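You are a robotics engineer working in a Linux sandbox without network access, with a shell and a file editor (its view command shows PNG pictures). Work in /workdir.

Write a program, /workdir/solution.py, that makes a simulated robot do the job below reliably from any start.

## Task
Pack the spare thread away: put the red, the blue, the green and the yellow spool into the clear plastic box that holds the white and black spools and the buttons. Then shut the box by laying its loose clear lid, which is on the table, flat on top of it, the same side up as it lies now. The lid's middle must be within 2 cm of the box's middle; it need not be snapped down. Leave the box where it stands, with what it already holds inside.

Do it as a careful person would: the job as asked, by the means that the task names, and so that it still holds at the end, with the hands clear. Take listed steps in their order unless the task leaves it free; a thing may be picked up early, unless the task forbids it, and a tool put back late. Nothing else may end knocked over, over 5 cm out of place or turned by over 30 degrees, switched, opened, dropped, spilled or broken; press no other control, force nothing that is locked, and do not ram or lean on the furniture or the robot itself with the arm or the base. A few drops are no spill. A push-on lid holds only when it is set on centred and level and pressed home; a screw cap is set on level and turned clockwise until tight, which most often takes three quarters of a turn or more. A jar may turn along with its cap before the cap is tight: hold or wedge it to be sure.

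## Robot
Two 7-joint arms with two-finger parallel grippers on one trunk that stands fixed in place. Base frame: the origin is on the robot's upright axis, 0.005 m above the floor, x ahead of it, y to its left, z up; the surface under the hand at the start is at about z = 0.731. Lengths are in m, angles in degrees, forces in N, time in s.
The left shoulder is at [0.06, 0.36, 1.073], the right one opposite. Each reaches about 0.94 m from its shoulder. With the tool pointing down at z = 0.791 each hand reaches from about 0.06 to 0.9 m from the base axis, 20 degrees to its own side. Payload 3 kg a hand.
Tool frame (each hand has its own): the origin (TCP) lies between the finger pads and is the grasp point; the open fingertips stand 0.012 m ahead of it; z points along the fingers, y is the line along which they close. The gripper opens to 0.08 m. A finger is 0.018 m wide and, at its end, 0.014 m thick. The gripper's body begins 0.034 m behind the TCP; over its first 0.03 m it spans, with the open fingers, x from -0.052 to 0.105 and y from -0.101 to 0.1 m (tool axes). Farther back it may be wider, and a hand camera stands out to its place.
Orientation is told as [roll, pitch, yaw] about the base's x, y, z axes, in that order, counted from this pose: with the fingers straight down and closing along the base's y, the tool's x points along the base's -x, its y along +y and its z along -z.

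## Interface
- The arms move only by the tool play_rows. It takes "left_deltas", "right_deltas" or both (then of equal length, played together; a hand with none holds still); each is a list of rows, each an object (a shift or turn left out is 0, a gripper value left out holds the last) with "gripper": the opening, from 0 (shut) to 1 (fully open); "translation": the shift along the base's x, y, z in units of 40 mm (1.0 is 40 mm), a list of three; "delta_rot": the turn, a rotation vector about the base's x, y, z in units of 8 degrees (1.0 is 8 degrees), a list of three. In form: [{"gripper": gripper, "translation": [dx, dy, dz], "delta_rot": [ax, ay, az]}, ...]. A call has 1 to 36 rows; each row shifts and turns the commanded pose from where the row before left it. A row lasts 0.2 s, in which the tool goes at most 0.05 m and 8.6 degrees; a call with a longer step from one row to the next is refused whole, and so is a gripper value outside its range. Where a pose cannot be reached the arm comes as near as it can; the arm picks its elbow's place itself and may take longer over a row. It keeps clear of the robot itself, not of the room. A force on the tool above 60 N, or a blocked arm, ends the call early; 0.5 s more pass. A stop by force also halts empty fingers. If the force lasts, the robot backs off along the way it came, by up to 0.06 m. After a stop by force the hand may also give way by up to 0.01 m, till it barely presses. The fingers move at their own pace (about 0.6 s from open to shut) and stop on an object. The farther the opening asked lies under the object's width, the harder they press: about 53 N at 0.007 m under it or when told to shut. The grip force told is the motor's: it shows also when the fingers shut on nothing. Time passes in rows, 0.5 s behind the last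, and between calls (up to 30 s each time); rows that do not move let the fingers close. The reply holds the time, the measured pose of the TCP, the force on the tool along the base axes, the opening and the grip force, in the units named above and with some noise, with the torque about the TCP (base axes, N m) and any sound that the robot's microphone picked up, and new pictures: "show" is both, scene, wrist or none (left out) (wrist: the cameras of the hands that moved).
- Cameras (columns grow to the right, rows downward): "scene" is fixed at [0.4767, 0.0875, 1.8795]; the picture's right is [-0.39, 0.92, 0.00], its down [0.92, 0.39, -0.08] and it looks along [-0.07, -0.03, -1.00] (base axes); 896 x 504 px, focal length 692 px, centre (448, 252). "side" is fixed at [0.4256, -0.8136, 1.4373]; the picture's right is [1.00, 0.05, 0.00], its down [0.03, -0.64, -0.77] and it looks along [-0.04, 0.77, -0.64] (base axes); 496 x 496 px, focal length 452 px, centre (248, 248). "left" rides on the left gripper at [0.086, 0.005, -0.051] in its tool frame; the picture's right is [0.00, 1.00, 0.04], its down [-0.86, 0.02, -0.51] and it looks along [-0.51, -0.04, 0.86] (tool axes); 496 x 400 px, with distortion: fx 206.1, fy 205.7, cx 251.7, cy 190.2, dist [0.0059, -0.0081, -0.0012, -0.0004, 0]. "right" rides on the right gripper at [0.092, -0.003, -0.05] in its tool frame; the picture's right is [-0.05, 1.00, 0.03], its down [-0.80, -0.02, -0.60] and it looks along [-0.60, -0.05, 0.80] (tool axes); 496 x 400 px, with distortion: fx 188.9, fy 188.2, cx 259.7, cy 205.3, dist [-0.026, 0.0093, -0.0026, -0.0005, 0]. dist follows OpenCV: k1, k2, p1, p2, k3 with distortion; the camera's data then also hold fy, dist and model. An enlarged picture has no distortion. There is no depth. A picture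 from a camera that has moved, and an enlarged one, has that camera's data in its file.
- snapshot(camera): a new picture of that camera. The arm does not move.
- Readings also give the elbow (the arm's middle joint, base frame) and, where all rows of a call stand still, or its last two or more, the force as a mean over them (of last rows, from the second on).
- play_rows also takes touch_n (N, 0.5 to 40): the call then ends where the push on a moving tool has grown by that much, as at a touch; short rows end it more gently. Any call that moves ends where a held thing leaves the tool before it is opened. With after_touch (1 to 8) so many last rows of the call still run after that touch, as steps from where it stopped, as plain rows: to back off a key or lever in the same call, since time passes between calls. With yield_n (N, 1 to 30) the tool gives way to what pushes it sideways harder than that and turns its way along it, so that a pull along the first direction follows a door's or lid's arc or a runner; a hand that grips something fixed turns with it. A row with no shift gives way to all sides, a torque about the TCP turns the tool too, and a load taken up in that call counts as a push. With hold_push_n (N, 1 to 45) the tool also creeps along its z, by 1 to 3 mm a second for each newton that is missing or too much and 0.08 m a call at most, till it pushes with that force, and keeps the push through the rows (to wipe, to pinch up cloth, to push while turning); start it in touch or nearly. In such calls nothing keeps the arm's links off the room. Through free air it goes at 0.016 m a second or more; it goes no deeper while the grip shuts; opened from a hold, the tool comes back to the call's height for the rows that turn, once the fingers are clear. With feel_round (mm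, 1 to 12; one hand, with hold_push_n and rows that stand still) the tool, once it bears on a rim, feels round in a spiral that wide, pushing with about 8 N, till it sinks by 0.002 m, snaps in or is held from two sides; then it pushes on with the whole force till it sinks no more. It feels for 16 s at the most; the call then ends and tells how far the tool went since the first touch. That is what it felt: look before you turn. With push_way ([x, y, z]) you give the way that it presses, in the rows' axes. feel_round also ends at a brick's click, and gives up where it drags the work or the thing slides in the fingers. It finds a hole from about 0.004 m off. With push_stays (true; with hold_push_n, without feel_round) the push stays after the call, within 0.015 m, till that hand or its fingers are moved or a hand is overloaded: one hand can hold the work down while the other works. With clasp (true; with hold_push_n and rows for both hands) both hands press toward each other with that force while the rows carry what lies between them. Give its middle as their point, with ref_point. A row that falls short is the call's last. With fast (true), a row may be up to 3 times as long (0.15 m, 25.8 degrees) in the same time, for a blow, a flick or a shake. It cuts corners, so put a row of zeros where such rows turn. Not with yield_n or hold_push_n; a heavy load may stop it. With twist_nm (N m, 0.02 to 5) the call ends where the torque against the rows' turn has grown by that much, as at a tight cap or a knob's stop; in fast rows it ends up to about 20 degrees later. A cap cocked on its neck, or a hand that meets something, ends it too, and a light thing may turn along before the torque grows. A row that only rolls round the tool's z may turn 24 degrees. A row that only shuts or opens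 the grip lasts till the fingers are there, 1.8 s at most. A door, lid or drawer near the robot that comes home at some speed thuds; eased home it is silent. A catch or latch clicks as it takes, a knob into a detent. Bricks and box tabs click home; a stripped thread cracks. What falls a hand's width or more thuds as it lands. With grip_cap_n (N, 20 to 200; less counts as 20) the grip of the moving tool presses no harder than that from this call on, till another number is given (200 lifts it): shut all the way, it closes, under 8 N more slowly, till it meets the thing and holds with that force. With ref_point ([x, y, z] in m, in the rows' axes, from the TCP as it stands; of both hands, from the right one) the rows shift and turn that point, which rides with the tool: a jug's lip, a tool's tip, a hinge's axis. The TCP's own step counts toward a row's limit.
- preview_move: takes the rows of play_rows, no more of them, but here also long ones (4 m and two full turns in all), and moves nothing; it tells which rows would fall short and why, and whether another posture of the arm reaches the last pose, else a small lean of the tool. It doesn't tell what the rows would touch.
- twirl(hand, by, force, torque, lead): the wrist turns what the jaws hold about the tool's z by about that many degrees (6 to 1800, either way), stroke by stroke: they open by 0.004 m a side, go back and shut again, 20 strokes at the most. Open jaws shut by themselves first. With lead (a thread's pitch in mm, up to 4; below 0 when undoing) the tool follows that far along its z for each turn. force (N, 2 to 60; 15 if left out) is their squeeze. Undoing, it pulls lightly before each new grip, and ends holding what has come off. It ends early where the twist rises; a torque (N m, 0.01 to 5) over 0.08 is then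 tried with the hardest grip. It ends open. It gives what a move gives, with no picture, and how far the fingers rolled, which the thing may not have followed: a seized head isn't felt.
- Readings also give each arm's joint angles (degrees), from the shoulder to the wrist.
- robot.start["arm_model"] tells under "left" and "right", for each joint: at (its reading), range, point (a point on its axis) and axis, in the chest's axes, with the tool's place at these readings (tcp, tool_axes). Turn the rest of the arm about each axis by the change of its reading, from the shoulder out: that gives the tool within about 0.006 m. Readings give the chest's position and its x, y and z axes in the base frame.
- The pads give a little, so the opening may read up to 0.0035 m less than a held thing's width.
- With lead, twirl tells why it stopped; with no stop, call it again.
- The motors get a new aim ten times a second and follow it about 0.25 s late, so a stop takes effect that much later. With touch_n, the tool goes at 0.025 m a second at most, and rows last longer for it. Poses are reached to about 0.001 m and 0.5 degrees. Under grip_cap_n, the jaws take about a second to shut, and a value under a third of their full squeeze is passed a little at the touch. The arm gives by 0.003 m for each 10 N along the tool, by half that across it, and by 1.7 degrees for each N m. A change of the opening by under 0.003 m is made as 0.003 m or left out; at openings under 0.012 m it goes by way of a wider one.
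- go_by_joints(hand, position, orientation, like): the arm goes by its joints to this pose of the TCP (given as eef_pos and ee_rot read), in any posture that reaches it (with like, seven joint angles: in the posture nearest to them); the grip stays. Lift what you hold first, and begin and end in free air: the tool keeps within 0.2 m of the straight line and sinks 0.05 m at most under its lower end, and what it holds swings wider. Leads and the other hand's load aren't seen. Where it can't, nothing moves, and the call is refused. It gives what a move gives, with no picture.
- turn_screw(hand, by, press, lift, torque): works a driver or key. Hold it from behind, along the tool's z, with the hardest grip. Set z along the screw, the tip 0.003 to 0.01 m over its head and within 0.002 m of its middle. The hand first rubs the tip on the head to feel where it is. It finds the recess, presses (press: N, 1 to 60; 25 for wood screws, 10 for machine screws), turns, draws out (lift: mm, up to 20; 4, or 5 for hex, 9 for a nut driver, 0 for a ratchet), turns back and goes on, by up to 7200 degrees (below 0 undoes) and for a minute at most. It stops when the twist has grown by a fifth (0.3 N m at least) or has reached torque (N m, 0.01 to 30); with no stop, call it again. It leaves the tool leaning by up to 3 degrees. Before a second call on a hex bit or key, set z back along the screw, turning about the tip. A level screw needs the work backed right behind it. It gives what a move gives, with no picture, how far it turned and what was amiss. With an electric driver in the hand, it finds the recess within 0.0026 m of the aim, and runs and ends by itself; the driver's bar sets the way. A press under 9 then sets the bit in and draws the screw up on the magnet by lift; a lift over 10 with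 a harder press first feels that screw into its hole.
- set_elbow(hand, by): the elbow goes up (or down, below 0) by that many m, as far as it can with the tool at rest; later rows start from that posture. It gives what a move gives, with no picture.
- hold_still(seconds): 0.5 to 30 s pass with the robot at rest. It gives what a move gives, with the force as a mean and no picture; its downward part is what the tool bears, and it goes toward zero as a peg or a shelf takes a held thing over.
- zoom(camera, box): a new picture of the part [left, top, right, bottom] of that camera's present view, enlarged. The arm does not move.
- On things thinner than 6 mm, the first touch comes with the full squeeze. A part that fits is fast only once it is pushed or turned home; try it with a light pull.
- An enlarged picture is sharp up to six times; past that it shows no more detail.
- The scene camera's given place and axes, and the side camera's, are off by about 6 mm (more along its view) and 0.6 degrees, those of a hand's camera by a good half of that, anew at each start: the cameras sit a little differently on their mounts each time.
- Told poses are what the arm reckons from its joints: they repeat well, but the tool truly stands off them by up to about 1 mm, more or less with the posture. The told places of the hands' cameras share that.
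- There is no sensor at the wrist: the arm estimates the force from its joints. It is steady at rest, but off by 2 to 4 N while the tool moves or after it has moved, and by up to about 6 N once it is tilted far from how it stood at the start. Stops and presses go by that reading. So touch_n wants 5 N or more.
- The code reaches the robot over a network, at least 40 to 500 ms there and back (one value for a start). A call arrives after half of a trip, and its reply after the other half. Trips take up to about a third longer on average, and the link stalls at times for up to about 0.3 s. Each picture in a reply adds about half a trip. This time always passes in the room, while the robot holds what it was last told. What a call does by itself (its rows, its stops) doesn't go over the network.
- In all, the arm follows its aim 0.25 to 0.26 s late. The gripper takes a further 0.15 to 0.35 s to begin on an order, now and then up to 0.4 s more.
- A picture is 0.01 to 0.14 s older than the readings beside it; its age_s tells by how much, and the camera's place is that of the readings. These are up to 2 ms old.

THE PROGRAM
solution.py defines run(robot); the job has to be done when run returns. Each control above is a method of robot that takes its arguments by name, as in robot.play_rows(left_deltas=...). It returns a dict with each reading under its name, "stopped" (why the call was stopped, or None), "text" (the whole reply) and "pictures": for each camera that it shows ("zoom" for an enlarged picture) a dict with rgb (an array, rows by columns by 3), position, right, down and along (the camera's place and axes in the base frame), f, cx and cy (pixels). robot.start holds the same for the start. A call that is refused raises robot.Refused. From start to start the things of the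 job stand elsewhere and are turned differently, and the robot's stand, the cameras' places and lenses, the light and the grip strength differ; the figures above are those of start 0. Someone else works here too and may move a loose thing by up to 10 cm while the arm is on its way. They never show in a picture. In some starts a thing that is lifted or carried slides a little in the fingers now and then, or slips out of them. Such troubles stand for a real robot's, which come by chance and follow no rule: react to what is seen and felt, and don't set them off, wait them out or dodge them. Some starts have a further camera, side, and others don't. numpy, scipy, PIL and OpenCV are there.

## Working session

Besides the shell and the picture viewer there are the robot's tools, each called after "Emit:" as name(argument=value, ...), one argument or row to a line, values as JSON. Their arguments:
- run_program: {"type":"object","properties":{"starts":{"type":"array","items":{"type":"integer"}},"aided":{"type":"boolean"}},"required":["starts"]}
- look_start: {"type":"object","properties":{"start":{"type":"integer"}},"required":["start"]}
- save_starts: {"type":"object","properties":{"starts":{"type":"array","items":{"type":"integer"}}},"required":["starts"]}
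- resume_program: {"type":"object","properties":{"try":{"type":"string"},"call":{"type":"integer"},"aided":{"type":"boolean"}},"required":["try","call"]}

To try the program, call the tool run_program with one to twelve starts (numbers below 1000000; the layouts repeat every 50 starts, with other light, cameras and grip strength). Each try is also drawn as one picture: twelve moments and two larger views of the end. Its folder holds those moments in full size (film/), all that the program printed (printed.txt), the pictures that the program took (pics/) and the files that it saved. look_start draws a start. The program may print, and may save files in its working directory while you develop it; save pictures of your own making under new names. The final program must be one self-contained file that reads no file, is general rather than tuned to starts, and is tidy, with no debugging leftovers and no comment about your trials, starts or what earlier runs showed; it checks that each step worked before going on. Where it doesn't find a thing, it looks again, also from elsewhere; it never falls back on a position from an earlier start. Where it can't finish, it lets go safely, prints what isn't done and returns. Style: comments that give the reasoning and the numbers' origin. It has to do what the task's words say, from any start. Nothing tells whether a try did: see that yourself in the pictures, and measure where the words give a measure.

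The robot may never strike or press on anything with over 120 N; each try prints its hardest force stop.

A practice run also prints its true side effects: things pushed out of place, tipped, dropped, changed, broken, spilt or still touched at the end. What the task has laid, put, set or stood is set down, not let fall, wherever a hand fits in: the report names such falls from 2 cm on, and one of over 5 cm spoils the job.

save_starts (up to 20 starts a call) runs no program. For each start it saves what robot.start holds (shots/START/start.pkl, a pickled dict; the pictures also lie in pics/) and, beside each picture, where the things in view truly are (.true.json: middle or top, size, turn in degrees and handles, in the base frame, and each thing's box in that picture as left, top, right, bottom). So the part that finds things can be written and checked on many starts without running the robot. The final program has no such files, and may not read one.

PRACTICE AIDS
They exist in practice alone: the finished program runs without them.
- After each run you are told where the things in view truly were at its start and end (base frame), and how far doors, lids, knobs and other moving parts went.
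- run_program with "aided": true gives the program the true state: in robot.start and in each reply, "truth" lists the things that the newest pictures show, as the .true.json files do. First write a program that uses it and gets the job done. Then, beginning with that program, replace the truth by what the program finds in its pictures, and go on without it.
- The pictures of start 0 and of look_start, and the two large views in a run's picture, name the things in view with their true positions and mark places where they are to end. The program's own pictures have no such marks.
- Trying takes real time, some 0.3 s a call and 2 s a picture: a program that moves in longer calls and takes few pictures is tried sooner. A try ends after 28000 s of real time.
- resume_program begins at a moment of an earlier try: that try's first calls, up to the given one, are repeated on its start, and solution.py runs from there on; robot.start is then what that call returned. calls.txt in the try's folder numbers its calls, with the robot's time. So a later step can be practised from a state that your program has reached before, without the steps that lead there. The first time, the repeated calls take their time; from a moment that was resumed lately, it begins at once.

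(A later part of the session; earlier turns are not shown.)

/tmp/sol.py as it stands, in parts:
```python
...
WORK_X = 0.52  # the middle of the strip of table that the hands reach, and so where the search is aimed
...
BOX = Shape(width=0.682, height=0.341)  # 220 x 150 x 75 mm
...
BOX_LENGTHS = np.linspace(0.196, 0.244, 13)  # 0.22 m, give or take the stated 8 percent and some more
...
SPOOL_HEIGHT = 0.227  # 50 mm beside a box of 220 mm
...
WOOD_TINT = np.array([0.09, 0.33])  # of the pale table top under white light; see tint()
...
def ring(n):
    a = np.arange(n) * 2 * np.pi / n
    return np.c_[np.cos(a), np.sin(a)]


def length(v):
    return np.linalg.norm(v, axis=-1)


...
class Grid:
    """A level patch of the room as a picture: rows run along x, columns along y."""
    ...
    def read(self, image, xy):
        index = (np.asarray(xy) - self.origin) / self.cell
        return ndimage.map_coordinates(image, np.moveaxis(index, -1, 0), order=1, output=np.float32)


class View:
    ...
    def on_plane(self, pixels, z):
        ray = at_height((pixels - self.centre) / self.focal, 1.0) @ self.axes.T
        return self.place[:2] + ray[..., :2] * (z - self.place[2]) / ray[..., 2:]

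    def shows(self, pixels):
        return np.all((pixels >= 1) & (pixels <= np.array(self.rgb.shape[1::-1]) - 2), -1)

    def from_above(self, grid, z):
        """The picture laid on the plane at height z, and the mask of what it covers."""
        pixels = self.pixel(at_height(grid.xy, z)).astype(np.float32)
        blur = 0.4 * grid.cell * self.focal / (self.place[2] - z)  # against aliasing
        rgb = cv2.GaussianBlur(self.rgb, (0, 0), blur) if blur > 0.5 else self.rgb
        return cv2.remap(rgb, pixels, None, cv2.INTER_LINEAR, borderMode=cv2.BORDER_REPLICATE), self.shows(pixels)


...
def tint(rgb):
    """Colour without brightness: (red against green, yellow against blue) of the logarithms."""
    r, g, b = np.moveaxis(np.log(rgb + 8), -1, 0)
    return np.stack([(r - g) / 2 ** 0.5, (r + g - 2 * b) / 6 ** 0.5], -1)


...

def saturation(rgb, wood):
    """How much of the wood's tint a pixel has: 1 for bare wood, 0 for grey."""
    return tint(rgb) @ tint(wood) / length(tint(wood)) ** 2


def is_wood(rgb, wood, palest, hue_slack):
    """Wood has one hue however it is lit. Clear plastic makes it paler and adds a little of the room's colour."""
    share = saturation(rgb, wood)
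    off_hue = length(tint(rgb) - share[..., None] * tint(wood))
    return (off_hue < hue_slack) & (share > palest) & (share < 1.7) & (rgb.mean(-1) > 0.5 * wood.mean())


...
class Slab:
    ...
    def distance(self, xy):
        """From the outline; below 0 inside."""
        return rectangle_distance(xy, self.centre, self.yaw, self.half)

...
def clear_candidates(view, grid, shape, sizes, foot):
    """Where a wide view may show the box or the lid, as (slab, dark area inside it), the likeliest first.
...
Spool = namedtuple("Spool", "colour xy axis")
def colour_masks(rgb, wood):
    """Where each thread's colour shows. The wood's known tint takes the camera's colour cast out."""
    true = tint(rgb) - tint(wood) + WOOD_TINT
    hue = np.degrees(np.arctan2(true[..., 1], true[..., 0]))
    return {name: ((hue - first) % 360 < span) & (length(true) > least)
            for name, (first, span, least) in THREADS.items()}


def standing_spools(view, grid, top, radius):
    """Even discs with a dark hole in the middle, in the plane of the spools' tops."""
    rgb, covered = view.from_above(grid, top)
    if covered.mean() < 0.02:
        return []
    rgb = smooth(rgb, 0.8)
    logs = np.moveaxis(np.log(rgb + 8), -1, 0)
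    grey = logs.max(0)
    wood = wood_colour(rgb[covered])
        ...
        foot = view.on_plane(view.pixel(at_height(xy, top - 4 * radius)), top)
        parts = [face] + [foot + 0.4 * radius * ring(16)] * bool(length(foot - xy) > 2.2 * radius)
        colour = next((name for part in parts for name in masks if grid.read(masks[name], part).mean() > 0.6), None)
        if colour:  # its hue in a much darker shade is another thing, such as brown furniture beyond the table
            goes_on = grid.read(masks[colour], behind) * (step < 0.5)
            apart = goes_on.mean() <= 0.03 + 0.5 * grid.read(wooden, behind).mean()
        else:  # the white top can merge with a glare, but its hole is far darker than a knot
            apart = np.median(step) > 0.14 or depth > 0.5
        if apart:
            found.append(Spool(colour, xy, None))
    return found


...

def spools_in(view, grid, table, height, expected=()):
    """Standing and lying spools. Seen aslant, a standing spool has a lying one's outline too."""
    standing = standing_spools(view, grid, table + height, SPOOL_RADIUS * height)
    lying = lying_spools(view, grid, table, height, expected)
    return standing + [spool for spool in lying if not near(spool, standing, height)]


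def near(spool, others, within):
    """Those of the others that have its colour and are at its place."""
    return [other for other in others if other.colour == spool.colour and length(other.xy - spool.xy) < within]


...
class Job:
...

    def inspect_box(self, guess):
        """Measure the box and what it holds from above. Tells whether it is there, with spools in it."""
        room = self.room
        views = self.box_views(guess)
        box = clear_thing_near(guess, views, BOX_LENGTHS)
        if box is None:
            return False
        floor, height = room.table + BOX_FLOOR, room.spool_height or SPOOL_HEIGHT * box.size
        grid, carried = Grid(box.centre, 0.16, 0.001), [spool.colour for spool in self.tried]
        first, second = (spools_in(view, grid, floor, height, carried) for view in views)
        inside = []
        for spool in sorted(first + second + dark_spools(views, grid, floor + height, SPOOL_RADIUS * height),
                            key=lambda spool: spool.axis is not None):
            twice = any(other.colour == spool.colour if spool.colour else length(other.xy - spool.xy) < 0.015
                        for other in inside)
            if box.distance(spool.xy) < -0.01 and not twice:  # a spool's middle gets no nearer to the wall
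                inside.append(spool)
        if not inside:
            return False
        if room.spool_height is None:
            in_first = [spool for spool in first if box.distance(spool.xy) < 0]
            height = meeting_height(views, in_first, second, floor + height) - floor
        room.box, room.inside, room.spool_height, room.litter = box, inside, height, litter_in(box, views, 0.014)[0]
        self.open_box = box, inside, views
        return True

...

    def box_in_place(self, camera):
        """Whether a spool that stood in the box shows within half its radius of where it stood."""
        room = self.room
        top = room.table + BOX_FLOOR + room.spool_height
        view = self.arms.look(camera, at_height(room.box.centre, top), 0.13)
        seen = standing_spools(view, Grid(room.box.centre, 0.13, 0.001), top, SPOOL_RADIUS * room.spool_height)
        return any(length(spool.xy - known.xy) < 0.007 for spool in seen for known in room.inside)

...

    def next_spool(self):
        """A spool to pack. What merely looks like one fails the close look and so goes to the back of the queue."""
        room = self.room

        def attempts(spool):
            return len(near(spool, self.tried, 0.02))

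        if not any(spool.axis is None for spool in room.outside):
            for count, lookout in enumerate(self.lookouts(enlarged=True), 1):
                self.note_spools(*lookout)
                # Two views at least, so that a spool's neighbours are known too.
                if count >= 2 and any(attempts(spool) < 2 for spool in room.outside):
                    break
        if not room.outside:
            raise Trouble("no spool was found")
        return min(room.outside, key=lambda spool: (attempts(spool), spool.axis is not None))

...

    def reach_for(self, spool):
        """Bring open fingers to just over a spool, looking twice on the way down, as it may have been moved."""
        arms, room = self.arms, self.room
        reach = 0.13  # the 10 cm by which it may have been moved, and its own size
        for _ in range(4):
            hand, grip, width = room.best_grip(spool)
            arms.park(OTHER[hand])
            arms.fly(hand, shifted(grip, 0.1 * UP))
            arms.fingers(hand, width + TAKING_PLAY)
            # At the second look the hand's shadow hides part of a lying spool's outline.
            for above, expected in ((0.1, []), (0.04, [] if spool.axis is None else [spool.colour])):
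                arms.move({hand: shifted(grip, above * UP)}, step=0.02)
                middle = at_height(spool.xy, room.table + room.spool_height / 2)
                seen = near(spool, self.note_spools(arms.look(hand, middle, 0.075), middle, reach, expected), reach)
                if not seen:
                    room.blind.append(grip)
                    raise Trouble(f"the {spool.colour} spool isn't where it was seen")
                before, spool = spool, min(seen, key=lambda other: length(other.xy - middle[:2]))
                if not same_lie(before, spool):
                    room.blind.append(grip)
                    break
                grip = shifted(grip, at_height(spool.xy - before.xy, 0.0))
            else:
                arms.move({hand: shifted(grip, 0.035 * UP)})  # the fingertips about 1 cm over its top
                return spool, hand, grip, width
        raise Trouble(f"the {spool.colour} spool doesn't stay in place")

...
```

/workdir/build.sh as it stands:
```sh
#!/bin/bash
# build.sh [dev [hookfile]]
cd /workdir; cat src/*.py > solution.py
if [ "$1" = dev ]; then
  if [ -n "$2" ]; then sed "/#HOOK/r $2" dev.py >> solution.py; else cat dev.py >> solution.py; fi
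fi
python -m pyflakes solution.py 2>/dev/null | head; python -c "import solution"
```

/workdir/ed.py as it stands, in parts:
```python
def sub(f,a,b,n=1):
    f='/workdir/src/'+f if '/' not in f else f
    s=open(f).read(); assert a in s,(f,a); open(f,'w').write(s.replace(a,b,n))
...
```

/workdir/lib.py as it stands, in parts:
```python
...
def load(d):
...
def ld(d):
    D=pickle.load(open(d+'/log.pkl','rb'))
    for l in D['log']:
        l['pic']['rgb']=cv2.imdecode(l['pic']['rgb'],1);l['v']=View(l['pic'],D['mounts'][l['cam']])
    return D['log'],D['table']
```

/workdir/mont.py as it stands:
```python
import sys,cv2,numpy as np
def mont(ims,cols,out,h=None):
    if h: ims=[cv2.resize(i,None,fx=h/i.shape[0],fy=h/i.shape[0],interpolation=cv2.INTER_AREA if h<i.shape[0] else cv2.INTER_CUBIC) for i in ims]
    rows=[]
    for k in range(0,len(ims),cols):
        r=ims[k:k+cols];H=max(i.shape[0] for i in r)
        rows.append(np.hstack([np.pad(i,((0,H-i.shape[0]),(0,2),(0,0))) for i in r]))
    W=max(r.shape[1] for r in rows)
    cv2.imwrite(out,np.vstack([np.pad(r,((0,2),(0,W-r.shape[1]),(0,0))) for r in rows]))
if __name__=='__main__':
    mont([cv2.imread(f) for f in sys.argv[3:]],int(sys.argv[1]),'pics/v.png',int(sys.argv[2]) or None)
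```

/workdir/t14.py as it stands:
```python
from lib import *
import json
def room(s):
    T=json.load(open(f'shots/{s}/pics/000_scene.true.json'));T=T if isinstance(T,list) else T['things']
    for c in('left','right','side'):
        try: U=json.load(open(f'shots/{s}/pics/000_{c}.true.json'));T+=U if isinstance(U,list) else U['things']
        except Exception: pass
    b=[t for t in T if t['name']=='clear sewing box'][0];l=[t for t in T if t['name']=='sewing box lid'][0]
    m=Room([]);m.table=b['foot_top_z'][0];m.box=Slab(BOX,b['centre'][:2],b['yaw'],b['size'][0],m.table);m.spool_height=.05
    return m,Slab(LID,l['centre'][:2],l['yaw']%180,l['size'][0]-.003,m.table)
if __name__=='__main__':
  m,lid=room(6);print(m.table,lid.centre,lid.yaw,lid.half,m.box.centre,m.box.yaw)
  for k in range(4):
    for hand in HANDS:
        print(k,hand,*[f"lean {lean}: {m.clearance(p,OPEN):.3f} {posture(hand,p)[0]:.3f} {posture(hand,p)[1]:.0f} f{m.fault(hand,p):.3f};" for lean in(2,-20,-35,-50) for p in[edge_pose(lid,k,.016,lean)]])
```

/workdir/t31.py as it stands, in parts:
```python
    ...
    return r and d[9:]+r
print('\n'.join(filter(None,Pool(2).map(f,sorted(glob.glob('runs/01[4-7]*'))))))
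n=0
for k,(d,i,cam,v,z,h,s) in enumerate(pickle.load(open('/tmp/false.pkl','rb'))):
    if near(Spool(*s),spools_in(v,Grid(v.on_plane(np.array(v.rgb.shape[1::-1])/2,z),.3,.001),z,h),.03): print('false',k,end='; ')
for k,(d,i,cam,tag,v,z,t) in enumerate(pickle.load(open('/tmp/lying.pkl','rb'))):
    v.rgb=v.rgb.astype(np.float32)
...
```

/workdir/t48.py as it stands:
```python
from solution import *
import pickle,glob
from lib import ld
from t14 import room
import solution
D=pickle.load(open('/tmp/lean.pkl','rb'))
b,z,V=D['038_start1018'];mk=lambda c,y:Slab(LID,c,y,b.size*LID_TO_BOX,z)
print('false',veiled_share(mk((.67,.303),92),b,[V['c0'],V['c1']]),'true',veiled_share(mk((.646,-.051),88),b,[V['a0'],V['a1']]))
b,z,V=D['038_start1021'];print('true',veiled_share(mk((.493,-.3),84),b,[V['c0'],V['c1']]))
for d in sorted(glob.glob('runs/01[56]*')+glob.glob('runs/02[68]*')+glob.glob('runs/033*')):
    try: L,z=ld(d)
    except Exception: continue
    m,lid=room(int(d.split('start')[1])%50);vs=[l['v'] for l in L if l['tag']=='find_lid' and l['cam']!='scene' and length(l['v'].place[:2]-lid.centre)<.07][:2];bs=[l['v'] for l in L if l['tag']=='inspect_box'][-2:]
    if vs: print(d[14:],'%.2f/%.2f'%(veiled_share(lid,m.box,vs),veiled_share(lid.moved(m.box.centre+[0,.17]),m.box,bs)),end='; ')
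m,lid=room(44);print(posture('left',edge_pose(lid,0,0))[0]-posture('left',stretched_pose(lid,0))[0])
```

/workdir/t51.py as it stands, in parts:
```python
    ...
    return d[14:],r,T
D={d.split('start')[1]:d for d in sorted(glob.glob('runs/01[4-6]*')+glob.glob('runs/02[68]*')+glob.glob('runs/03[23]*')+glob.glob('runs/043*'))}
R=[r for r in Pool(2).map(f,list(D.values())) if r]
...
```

```bash
cd /workdir && cp /tmp/sol.py /tmp/sol_old.py && python - <<'E'
from ed import *
c='src/c_colour.py'
sub(c,'''def saturation(rgb, wood):''','''def true_tint(rgb, wood):
    """The wood's known tint takes the camera's colour cast out."""
    return tint(rgb) - tint(wood) + WOOD_TINT


def saturation(rgb, wood):''')
sub(c,"return tint(rgb) @ tint(wood) / length(tint(wood)) ** 2","return true_tint(rgb, wood) @ WOOD_TINT / length(WOOD_TINT) ** 2")
sub(c,"length(tint(rgb) - share[..., None] * tint(wood))","length(true_tint(rgb, wood) - share[..., None] * WOOD_TINT)")
sub('src/e_spools.py','''    """Where each thread's colour shows. The wood's known tint takes the camera's colour cast out."""
    true = tint(rgb) - tint(wood) + WOOD_TINT''','''    """Where each thread's colour shows."""
    true = true_tint(rgb, wood)''')
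E
./build.sh; python t48.py 2>&1 | tail -3
cat > t52.py <<'E'
from lib import *
from t14 import room
L,z=ld('runs/033_start132');m,lid=room(32)
V=[l for l in L if l['tag']=='find_box'];print([l['cam'] for l in V])
v=V[0]['v'];g=Grid((WORK_X,0),(.34,.75),.003)
for c,k in clear_candidates(v,g,BOX,BOX_LENGTHS[1::2],z): print(c.centre,c.yaw,k)
print(m.box.centre,m.box.yaw)
mont([v.rgb[...,::-1].astype(np.uint8)],1,'pics/v.png')
E
python t52.py
```

```text
false 0.03590664272890485 true 1.0
true 0.9886877828054299
12 1.00/0.04; 13 0.99/0.05; 14 0.99/0.03; 15 0.98/0.00; 16 1.00/0.04; 17 0.98/0.03; 19 1.00/0.04; 20 0.98/0.00; 22 0.99/0.06; 24 1.00/0.05; 25 0.99/0.07; 26 0.99/0.00; 27 0.98/0.00; 28 0.99/0.00; 29 1.00/0.00; 151 1.00/0.02; 153 0.99/0.00; 156 0.98/0.00; 158 1.00/0.00; 161 0.98/0.03; 167 0.99/0.00; 168 1.00/0.03; 170 1.00/0.00; 171 0.99/0.00; 177 1.00/0.00; 106 1.00/0.05; 118 0.98/0.02; 132 0.98/0.00; 138 1.00/0.00; 158 1.00/0.00; 171 0.99/0.00; 183 1.00/0.01; 211 1.00/0.04; 227 1.00/0.00; 239 1.00/0.00; 36 1.00/0.05; 86 0.99/0.05; 0.055658635159917424
['scene']
[ 0.55  -0.054] 80.0 0.00117
[ 0.556 -0.423] 96.0 0.0
[ 0.598 -0.594] 108.0 0.0
[0.763 0.351] 72.0 0.000909
[ 0.436 -0.486] 96.0 1.8e-05
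[ 0.548 -0.08 ] 81.0
```

View /workdir/pics/v.png

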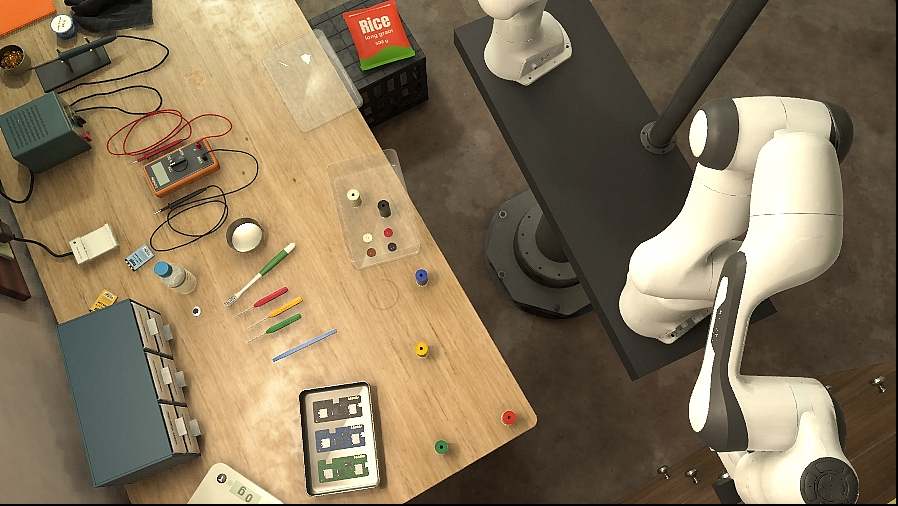

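```bash
cd /workdir && cat > t53.py <<'E'
from lib import *
from t14 import room
from multiprocessing import Pool
cv2.setNumThreads(1)
O={};exec(''.join(open(f).read() for f in sorted(glob.glob('/workdir/src_bak5/*.py'))),O)
def f(d):
    try: L,z=ld(d)
    except Exception: return []
    m,lid=room(int(d.split('start')[1])%50);h=m.box.size*SPOOL_HEIGHT;R=[]
    for i,l in enumerate(L):
        if l['tag'] not in('reach_for','next_spool','inspect_box'):continue
        v=l['v'];c=v.on_plane(np.array(v.rgb.shape[1::-1])/2,z);g=Grid(c,.25 if l['cam']=='scene' else .15,.001)
        old=O['spools_in'](v,g,z,h);new=spools_in(v,g,z,h)
        for what,A,B in(('lost',old,new),('new',new,old)):
            for s in A:
                if not near(s,B,.005) and (s.colour or (l['tag']=='inspect_box' and m.box.distance(s.xy)<-.01)):
                    im=np.ascontiguousarray(v.from_above(Grid(s.xy,.05,.001),z+(h if s.axis is None else h/2))[0][...,::-1].astype(np.uint8))
                    cv2.putText(im,f"{what} {(s.colour or 'n')[0]}{'' if s.axis is None else 'L'} {l['tag'][:4]}",(1,10),0,.38,(255,255,0),1);cv2.putText(im,f"{d[5:8]}_{d[14:]}:{i}",(1,97),0,.38,(255,255,0),1);R.append(im)
    return R
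R=sum(Pool(2).map(f,sorted(glob.glob('runs/01[4-7]*')+glob.glob('runs/02[679]*')+glob.glob('runs/03[23]*'))),[]);print(len(R))
mont(R[:64],16,'pics/v.png')
for k,(d,i,cam,v,z,h,s) in enumerate(pickle.load(open('/tmp/false.pkl','rb'))):
    if near(Spool(*s),spools_in(v,Grid(v.on_plane(np.array(v.rgb.shape[1::-1])/2,z),.3,.001),z,h),.03): print('false',k,end='; ')
for k,(d,i,cam,tag,v,z,t) in enumerate(pickle.load(open('/tmp/lying.pkl','rb'))):
    v.rgb=v.rgb.astype(np.float32)
    for nm,fn in(('new',spools_in),('old',O['spools_in'])):
      if tag!='box_in_place' and not [s for s in fn(v,Grid(t['centre'],.13,.001),t['foot_top_z'][0],t['size'][2]) if s.axis is not None and length(s.xy-t['centre'][:2])<.008]: print(nm,'missed',k,end='; ')
E
time python t53.py
```

```text
1
false 8; new missed 52; old missed 52; 
real	3m36.472s
user	5m43.906s
sys	0m12.585s
```

View /workdir/pics/v.png

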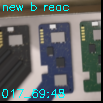

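```bash
cd /workdir && cat > t54.py <<'E'
from lib import *
s=open('/tmp/sol.py').read().replace("        if apart:\n","        if colour and apart: F=grid.read(grey,face);H=grid.read(grey,hole).max();D=F-ring(16)@(F@ring(16))/8;print(colour,xy,'depth',depth,'old',F.min()-H-.5*np.ptp(F),'detr',D.min()-H-.5*np.ptp(D),(F-H).round(2),'face',grid.read(masks[colour],face).mean(),'goes',goes_on.round(1),'wood',grid.read(wooden,behind).round(1))\n        if apart:\n")
G={};exec(s,G)
d,i,cam,v,z,h,sp=pickle.load(open('/tmp/false.pkl','rb'))[8];print(d,i,cam,sp)
G['standing_spools'](v,Grid(v.on_plane(np.array(v.rgb.shape[1::-1])/2,z),.3,.001),z+h,h/4)
E
python t54.py
```

```text
runs/015_start13 12 right ('yellow', array([ 0.6874, -0.2113]), None)
yellow [ 0.6874 -0.2113] depth 0.21195638 old 0.21195638 detr 0.35594774467328416 [0.84 0.56 0.51 0.56 0.63 0.71 0.85 0.9  0.85 0.77 0.71 0.75 0.83 0.86 0.91 1.11] face 0.0 goes [0. 0. 0. 0. 0. 0. 0. 0. 0. 0. 0. 0.] wood [0.  0.  0.  0.  0.4 0.  0.  0.4 0.  0.  0.  0. ]
```

```bash
cd /workdir && ./build.sh && awk 'length>120' solution.py; cmp <(cat src/*.py) solution.py; wc -l src/*.py; python -c "import ast;ast.parse(open('solution.py').read())"; python -m pyflakes solution.py 2>&1 | head
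```

```text
        if not any(grid.read(mask, face).mean() > 0.9 for mask in masks.values()):  # all one colour, it may have a sheen
  153 src/a_geom.py
   71 src/b_calib.py
   34 src/c_colour.py
  174 src/d_clear.py
  146 src/e_spools.py
  184 src/f_arms.py
  205 src/g_plan.py
  419 src/h_job.py
 1386 total
python3.13: No module named pyflakes
```

```bash
cd /workdir && cat src/f_arms.py src/g_plan.py
```

```text
# -------------------------------------------------------------------- arms

Pose = namedtuple("Pose", "place axes")


class Trouble(Exception):
    """A step didn't work. The job looks again and makes a new attempt."""


def shifted(pose, by):
    return Pose(pose.place + by, pose.axes)


def at_level(pose, z):
    return Pose(at_height(pose.place, z), pose.axes)


def yaw_of(pose):
    return np.degrees(np.arctan2(-pose.axes[0, 1], pose.axes[1, 1]))


def camera_at(place, axes):
    return Pose(place - axes @ CAMERA_ON_TOOL, axes)


def viewing_pose(target, height, yaw, pitch):
    """The hand's pose that aims its camera at a target from `height` above.
    The fingers leave its view free round a line 18 degrees in from the tool's z."""
    back = turn("z", yaw) @ [-height * np.tan(np.radians(18 - pitch)), 0, height]
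    return camera_at(target + back, tool_axes(yaw, pitch))


def posture(hand, pose):
    """The distance from shoulder to wrist and the last joint's angle that a pose takes.
    By the arm model the wrist is 0.207 m behind the TCP and 0.088 m beside the tool's axis."""
    x, y, z = (pose.place - SHOULDER[hand]) @ pose.axes
    roll = (SIDE[hand] * np.degrees(np.arctan2(-y, -x)) + 225) % 360 - 225
    return np.hypot(z - 0.207, np.hypot(x, y) - 0.088), roll


def strain(hand, pose):
    """How far a pose is out of easy reach, in metres; a degree counts as a millimetre. By the arm model the
    wrist gets 0.21 to 0.72 m from the shoulder, and the last joint turns 164 degrees either side of -45.
    The hand also has to pass the other shoulder; each of the two takes about 0.13 m."""
    stretch, roll = posture(hand, pose)
    crowding = 0.26 - length((pose.place - SHOULDER[OTHER[hand]])[:2])
    return max(0, 0.23 - stretch, stretch - EASY_REACH, crowding) + max(0, abs(roll + 45) - 140) / 1000


def awkwardness(hand, pose):
    """From 0 in the middle of the arm's range to about 1 at its ends."""
    stretch, roll = posture(hand, pose)
    return ((stretch - 0.47) / 0.23) ** 2 + ((roll + 45) / 140) ** 2


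class Arms:
    """Moves and pictures. Rows count from the commanded pose, so that pose is kept here as `aim`."""

    def __init__(self, robot):
        self.robot, self.state = robot, robot.start
        self.aim = {hand: self.pose(hand) for hand in HANDS}
        self.first_pose = dict(self.aim)
        self.mounts = {camera: np.zeros(6) for camera in ("scene",) + HANDS}
        self.free_air = 0.0  # the level above which the hands meet nothing; set once the table is known
        self.unreached = []  # (hand, pose) that the robot couldn't take

    def pose(self, hand):
        return Pose(np.array(self.state[hand + "_eef_pos"]), turn("xyz", self.state[hand + "_ee_rot"]) @ DOWN)

    def force(self, hand):
        return np.array(self.state[hand + "_force"])

    def gap(self, hand):
        return self.state[hand + "_finger_gap"]

    def rest(self):
        self.state = self.robot.hold_still(seconds=0.5)

    def fingers(self, hand, opening):
        """A jolt as the fingers meet something may halt them, and then the order is given once more."""
        rows = {hand + "_deltas": [{"gripper": float(min(1, opening / OPEN))}]}
        for _ in range(2):
            self.state = self.robot.play_rows(**rows, grip_cap_n=GRIP_FORCE)
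            if not self.state["stopped"]:
                break
            self.aim[hand] = self.pose(hand)

    def play(self, goals, step, angle, **options):
        """Go straight to the goals by at most `step` metres and `angle` degrees a row. Tells whether it got there."""
        ways = {hand: (goal.place - self.aim[hand].place,
                       Rotation.from_matrix(goal.axes @ self.aim[hand].axes.T).as_rotvec(degrees=True))
                for hand, goal in goals.items()}
        count = 1 + int(max(max(length(shift) / step, length(spin) / angle) for shift, spin in ways.values()))
        # Rows are in units of 40 mm and 8 degrees, and a call takes 36 of them.
        row = {hand: {"translation": (shift / count / 0.04).tolist(), "delta_rot": (spin / count / 8).tolist()}
               for hand, (shift, spin) in ways.items()}
        for done in range(0, count, 36):
            rows = {hand + "_deltas": [row[hand]] * min(36, count - done) for hand in goals}
            self.state = self.robot.play_rows(**rows, **options)
            short = [(hand, goal) for hand, goal in goals.items() if f"{hand} hand out of reach" in self.state["text"]]
            self.unreached += short
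            if self.state["stopped"] or short:
                self.aim.update({hand: self.pose(hand) for hand in goals})
                if short:
                    raise Trouble("a pose was out of reach")
                return False
        self.aim.update(goals)
        return True

    def move(self, goals, step=0.03, angle=7, **options):
        if not self.play(goals, step, angle, **options):
            raise Trouble(f"a move was stopped: {self.state['stopped']}")

    def lower(self, goals):
        """Go down among things. No touch is expected, so twice the force estimate's worst error ends the step."""
        self.move(goals, step=0.004, touch_n=12)

    def feel(self, hand, goal, step=0.001):
        """Creep down to the goal or to a touch, and tell how far over the goal it ended. 6 N is just over the force
        estimate's error, so a stop that comes far too early may be noise, and it goes on once more."""
        for _ in range(2):
            if self.play({hand: goal}, step, 2, touch_n=6) or self.pose(hand).place[2] < goal.place[2] + 0.007:
                break
        return self.pose(hand).place[2] - goal.place[2]

    def rise(self):
        """Both hands go up together: when they have held the lid, one forearm may be over the other hand."""
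        low = {hand: at_level(pose, self.free_air) for hand, pose in self.aim.items()
               if pose.place[2] < self.free_air - 0.01}
        if low:
            self.move(low)

    def fly(self, hand, goal):
        """Up, across and down. Going by joints puts the elbow up again, from where long rows let it drift."""
        if length(goal.place - self.aim[hand].place) < 0.001 and np.allclose(goal.axes, self.aim[hand].axes):
            return
        self.rise()
        above = at_level(goal, max(goal.place[2], self.free_air))
        x, y, _ = above.place - SHOULDER[hand]
        elbow_up = [-SIDE[hand] * np.degrees(np.arctan2(y, x)), 10, 0, 130, 0, 45, posture(hand, above)[1]]
        for _ in range(2):  # the robot's search for a way doesn't always find one at once
            try:
                self.state = self.robot.go_by_joints(
                    hand=hand, position=above.place.tolist(), like=[float(angle) for angle in elbow_up],
                    orientation=Rotation.from_matrix(above.axes @ DOWN).as_euler("xyz", degrees=True).tolist())
                break
            except self.robot.Refused as refusal:
                reason = str(refusal)
        else:
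            self.unreached.append((hand, goal))
            raise Trouble(f"the {hand} arm can't get there ({reason})")
        self.aim[hand] = self.pose(hand) if self.state["stopped"] else above
        if self.state["stopped"]:
            raise Trouble(f"a move was stopped: {self.state['stopped']}")
        if above.place[2] > goal.place[2]:
            self.move({hand: goal})

    def park(self, *hands):
        """Beside the trunk: out of the scene camera's way and the other arm's."""
        parked = {hand: Pose(np.array([0.22, SIDE[hand] * 0.68, 1.15]), DOWN) for hand in HANDS}
        for hand in hands:
            try:
                self.fly(hand, parked[hand])
            except Trouble:  # the other arm may have to make way first
                self.fly(OTHER[hand], parked[OTHER[hand]])
                self.fly(hand, parked[hand])

    def look(self, camera, centre=None, radius=None):
        """A new picture, enlarged round a level circle if one is given. Zoom's pictures have no distortion."""
        first = self.robot.start["pictures"][camera]
        size = np.array(first["rgb"].shape[1::-1])
        box = np.r_[0, 0, size]
        if camera in HANDS:
            self.rest()  # a picture is a little older than the pose told with it
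        if centre is not None:
            circle = centre + at_height(radius * ring(16), 0.0)
            if camera in HANDS:  # the camera's data are those of the first picture, so carry the circle back there
                now, then = self.pose(camera), self.first_pose[camera]
                circle = (circle - now.place) @ now.axes @ then.axes.T + then.place
            pixels = View(first, self.mounts[camera]).pixel(circle)
            box = np.r_[np.clip(pixels.min(0), 0, size - 40), np.clip(pixels.max(0), 40, size)]
        return View(self.robot.zoom(camera=camera, box=[int(v) for v in box])["pictures"]["zoom"], self.mounts[camera])


# ---------------------------------------------------------------- planning
# Choices are weighed in metres of room or reach. Comfort gets a weight of a millimetre or two, to settle ties.

# The underside of the gripper's body and of its camera, in the tool frame, within the robot's stated outline.
# The camera is a tilted cube of 25 mm on a bracket, and its seat varies by 7 mm.
BODY_POINTS = np.array(
    [(x, y, -0.034) for x in np.linspace(-0.05, 0.03, 5) for y in np.linspace(-0.1, 0.1, 11)]
    + [(x, y, z) for x, z in ((0.075, -0.055), (0.1, -0.046), (0.115, -0.064)) for y in (-0.02, 0, 0.02)])


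def finger_points(opening):
    """The fingers' outline in the tool frame: 14 mm thick at the tips and twice that at the body."""
    return np.array([(x, side * (opening / 2 + share * thick), z)
                     for z, thick in ((0.012, 0.014), (-0.007, 0.019), (-0.034, 0.028))
                     for x in (-0.01, 0.01) for side in (-1, 1) for share in (0, 0.5, 1)])


def alike(a, b, radians):
    """Whether two poses are over the same spot, to about a hand's thickness, and are turned alike."""
    return length((a.place - b.place)[:2]) < 0.035 and np.allclose(a.axes, b.axes, atol=radians)


def edge_pose(lid, k, out, lean=2):
    """Both open fingertips `out` from side k of the lid and level with its foot, with the camera outward.
    Leaning out a little, the fingers meet the lid low down, with their very tips."""
    direction = lid.yaw + 90 * k
    axes = tool_axes(direction + 180, -lean)
    contact = at_height(lid.centre + turn2(direction)[:, 0] * (lid.half[k % 2] + out), lid.foot)
    return Pose(contact - axes @ [-0.009, 0, 0.012], axes)  # a fingertip's edge, in the tool frame


def stretched_pose(lid, out):
    """The like at side 0 with a corner of the shut fingers, 12 mm short of the lid's rounding. With its camera swung
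    away from the box and its wrist toward the shoulder, the left hand gains about 0.06 m. It leans along the lid's side
    till the gripper's body is 1 cm over the table, but hardly away from it: the corner has to bear low on the skirt."""
    axes = turn("z", lid.yaw) @ turn("x", -20) @ turn("y", 2) @ tool_axes(200)
    contact = at_height(lid.centre + turn2(lid.yaw) @ (lid.half + [out, -CORNER * lid.size - 0.012]), lid.foot)
    return Pose(contact - axes @ [-0.009, -0.014, 0.012], axes)


def is_far(lid):
    """Whether the left arm has to stretch for a lid that lies on the right."""
    return posture("left", edge_pose(lid, 0, 0))[0] > EASY_REACH


def clasp_poses(lid, far, out=CLASP_PLAY):
    """The hands at the lid's short sides."""
    return {"left": stretched_pose(lid, out) if far else edge_pose(lid, 0, out), "right": edge_pose(lid, 2, out)}


class Room:
    """What is known of the table and the things on it, and where the hands fit among them."""

    def __init__(self, unreached):
        self.unreached = unreached
        self.table = self.box = self.spool_height = None
        self.inside, self.outside = [], []  # spools
        self.litter = np.zeros((0, 2))  # points of the box's floor that aren't bare
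        self.blind = []  # grips on the way to which the spool didn't show as it had before

    def missing(self):
        return [colour for colour in THREADS if not any(spool.colour == colour for spool in self.inside)]

    def strain(self, hand, pose):
        """The arm model leaves out the robot's own bulk, so poses like those that it couldn't take count as well."""
        failed = sum(alike(pose, other, 0.35) for other_hand, other in self.unreached if other_hand == hand)
        return strain(hand, pose) + 0.03 * failed

    def from_spool(self, spool, xy):
        radius = SPOOL_RADIUS * self.spool_height
        if spool.axis is None:
            return length(xy - spool.xy) - radius
        return rectangle_distance(xy, spool.xy, spool.axis, [self.spool_height / 2, radius])

    def clearance(self, pose, opening, spools=()):
        """The hand's distance from box, spools and table. Heights are the better known, so they count threefold."""
        points = np.r_[BODY_POINTS, finger_points(opening)] @ pose.axes.T + pose.place
        xy, z = points[:, :2], points[:, 2]
        gaps = [np.maximum(self.box.distance(xy), 3 * (z - self.box.top)), 3 * (z[:len(BODY_POINTS)] - self.table)]
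        gaps += [np.maximum(self.from_spool(spool, xy), 3 * (z - self.table - self.spool_height)) for spool in spools]
        return min(gap.min() for gap in gaps)

    def grips(self, spool):
        """The ways to take a spool, as (pose, width). The gripper's body, 34 mm behind the TCP, doesn't fit into
        the box, so a spool is taken high up: then it reaches the floor before the body reaches the rim."""
        radius = SPOOL_RADIUS * self.spool_height
        if spool.axis is None:
            levels = np.maximum(self.box.top - np.array([0.035, 0.030]), self.table + self.spool_height - 0.012)
            return [(Pose(at_height(spool.xy, z), tool_axes(yaw)), 2 * radius)
                    for z in levels for yaw in range(0, 360, 5)]
        # One that has fallen over is taken by its sides or its ends, with the tips 6 mm past its axis.
        turns = [(tool_axes(spool.axis + 90 * k, pitch), k % 2) for k in range(4) for pitch in (0, 20, 35)]
        return [(Pose(at_height(spool.xy, self.table + radius) - 0.006 * axes[:, 2], axes),
                 self.spool_height if by_ends else 2 * radius) for axes, by_ends in turns]

    def best_grip(self, spool):
        """(hand, pose, width): room counts first, up to 12 mm; then an upright, deep and narrow grip in easy reach.
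        Where the spool didn't show from one side, the camera goes to another, which has another background."""
        others = [other for other in self.outside if other.colour != spool.colour]
        # Any spot in the box has to be in that hand's reach too, so its middle should be 7 cm short of the limit.
        beyond = {hand: max(posture(hand, Pose(at_height(self.box.centre, self.box.top), DOWN))[0] - 0.62, 0)
                  for hand in HANDS}

        def merit(hand, pose, width):
            room = min(self.clearance(pose, width + TAKING_PLAY, others), 0.012)
            blind = sum(alike(pose, other, 1.0) for other in self.blind)
            return (room - self.strain(hand, pose) - beyond[hand] - 0.002 * awkwardness(hand, pose) - 0.004 * blind
                    - 0.02 * pose.axes[2, 2] - 0.2 * pose.place[2] - 0.05 * width)

        return max(((hand, *grip) for hand in HANDS for grip in self.grips(spool)), key=lambda choice: merit(*choice))

    def best_spot(self, hand, grip, radius, opening):
        """The pose that sets a held spool down in the box with the most room round it and the opening fingers."""
        spots = Grid(self.box.centre, 0.13, 0.003).xy.reshape(-1, 2)
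        spots = spots[self.box.distance(spots) < -radius]
        level = max(grip.place[2] + BOX_FLOOR, self.box.top - 0.031)  # the gripper's body stays 3 mm over the rim
        # The walls and their rounding at the floor take 8 mm all round, and half of that higher up.
        own = np.min([-self.box.distance(spots) - 0.008] + [self.from_spool(s, spots) for s in self.inside], 0) - radius
        bare = length(spots[:, None] - self.litter).min(1, initial=1) - radius  # the fingers pass over buttons
        standing, points = [spool for spool in self.inside if spool.axis is None], finger_points(opening)
        choices = []
        for degrees in range(-150, 151, 10):
            pose = Pose(at_height(self.box.centre, level), tool_axes(yaw_of(grip) + degrees))
            if abs(posture(hand, pose)[1] - posture(hand, grip)[1]) > 140:
                continue  # the way there would cross the last joint's stop
            xy, tips = spots[:, None] + (points @ pose.axes.T)[:, :2], points[:, 2] > -0.01
            room = np.min([own, -self.box.distance(xy).max(1) - 0.004]
                          + [self.from_spool(spool, xy[:, tips]).min(1) for spool in standing], 0)
            merit = (3 * np.minimum(room, 0.008) + np.minimum(room, bare + 0.003)  # knocking things matters most
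                     - 3 * self.strain(hand, pose) - 0.002 * awkwardness(hand, pose) - 1e-5 * abs(degrees))
            choices.append((merit.max(), Pose(at_height(spots[merit.argmax()], level), pose.axes)))
        return max(choices, key=itemgetter(0))[1]

    def fault(self, hand, pose):
        """By how much an open hand lacks 6 mm of room, or reach, there or on its way down past the shoulder.
        Room counts twice, as easy reach has the wider margin."""
        passing = at_level(pose, max(pose.place[2], SHOULDER[hand][2] - 0.207))
        return 2 * max(0.006 - self.clearance(pose, OPEN), 0) + max(self.strain(hand, pose), strain(hand, passing))

    def clasp_fault(self, lid):
        """Four fingertips hold the lid more squarely than three, which is worth a short slide."""
        far = is_far(lid)
        return sum(self.fault(hand, pose) for hand, pose in clasp_poses(lid, far).items()) + 0.006 * far

    def best_push(self, lid):
        """The first push, as (hand, from, to), of the shortest slide to a place where both hands get at the lid.
        None where no slide helps. Sideways the lid only goes away from the robot, as the table ends on its side.
        A push counts as 3 cm of sliding, and a millimetre of fault as 2 cm."""
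        def push(at, axis, distance):
            if distance == 0:
                return 0, None
            run_up = 0.016  # about as in the clasp
            way = at_height(turn2(lid.yaw)[:, axis], 0.0) * (distance + run_up * np.sign(distance))
            choices = []
            for hand, lean in product(HANDS, (2, -35)):  # leaning over the lid, a hand needs no room beside it
                begin = edge_pose(at, axis + 2 * (distance > 0), run_up, lean)
                fault = self.fault(hand, begin) + self.fault(hand, shifted(begin, way))
                choices.append((0.03 + abs(distance) + 20 * fault + 0.002 * awkwardness(hand, begin),
                                (hand, begin, shifted(begin, way))))
            return min(choices, key=itemgetter(0))

        along, across = turn2(lid.yaw).T
        plans = []
        for sideways in np.sign(across[0]) * np.arange(7) / 100:
            halfway = lid.moved(lid.centre + sideways * across)
            first = push(lid, 1, sideways)
            for lengthways in np.arange(-16, 21) / 100:
                second = push(halfway, 0, lengthways)
                fault = self.clasp_fault(lid.moved(halfway.centre + lengthways * along))
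                # Sideways counts more, because the table's clutter begins there.
                plans.append((first[0] + second[0] + 2 * abs(sideways) + 20 * fault, first[1] or second[1]))
        return min(plans, key=itemgetter(0))[1]

    def crowds_box(self, lid):
        """Whether there is less room between lid and box than two fingers' widths."""
        points = Grid(lid.centre, 0.15, 0.004).xy
        return self.box.distance(points[lid.distance(points) < 0]).min() < 0.036

    def best_drag(self, lid):
        """(hand, pose, shift) that draws the lid along the table, off the box, with the fingertips on its middle."""
        way = np.array([0.01, np.copysign(0.06, lid.centre[1] - self.box.centre[1]), 0])
        poses = [Pose(at_height(lid.centre, lid.top + 0.012), tool_axes(yaw)) for yaw in range(0, 360, 10)]

        def cost(hand, pose):  # side by side as seen from the box, both fingers touch a lid that leans on it
            in_line = abs((lid.centre - self.box.centre) @ pose.axes[:2, 1])
            return (self.fault(hand, pose) + self.fault(hand, shifted(pose, way)) + 0.05 * in_line
                    + 0.001 * awkwardness(hand, pose))

        return *min(product(HANDS, poses), key=lambda choice: cost(*choice)), way

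    def lid_path(self, lid, far):
        """Twelve stations, 2 cm higher than the rim, from the lid's place to the box's. The lid may turn either way,
        and the way bows out from the robot as far as the right arm needs to pass its own shoulder."""
        def path(degrees, bow):
            return [lid.moved(lid.centre + t * (self.box.centre - lid.centre) + [bow * np.sin(np.pi * t ** 0.6), 0],
                              lid.yaw + t * degrees, self.box.top + 0.02) for t in np.linspace(0, 1, 12)]

        def cost(degrees, bow):  # going left, the arms swing that way by themselves
            strains = [self.strain(*held) for at in path(degrees, bow) for held in clasp_poses(at, far, 0).items()]
            return 10 * sum(strains) + abs(bow - max(0.45 - lid.centre[0], 0)) + abs(degrees - 25) / 1000

        least = (self.box.yaw - lid.yaw) % 180
        return path(*min(product((least, least - 180), np.arange(0, 0.17, 0.02)), key=lambda choice: cost(*choice)))
```

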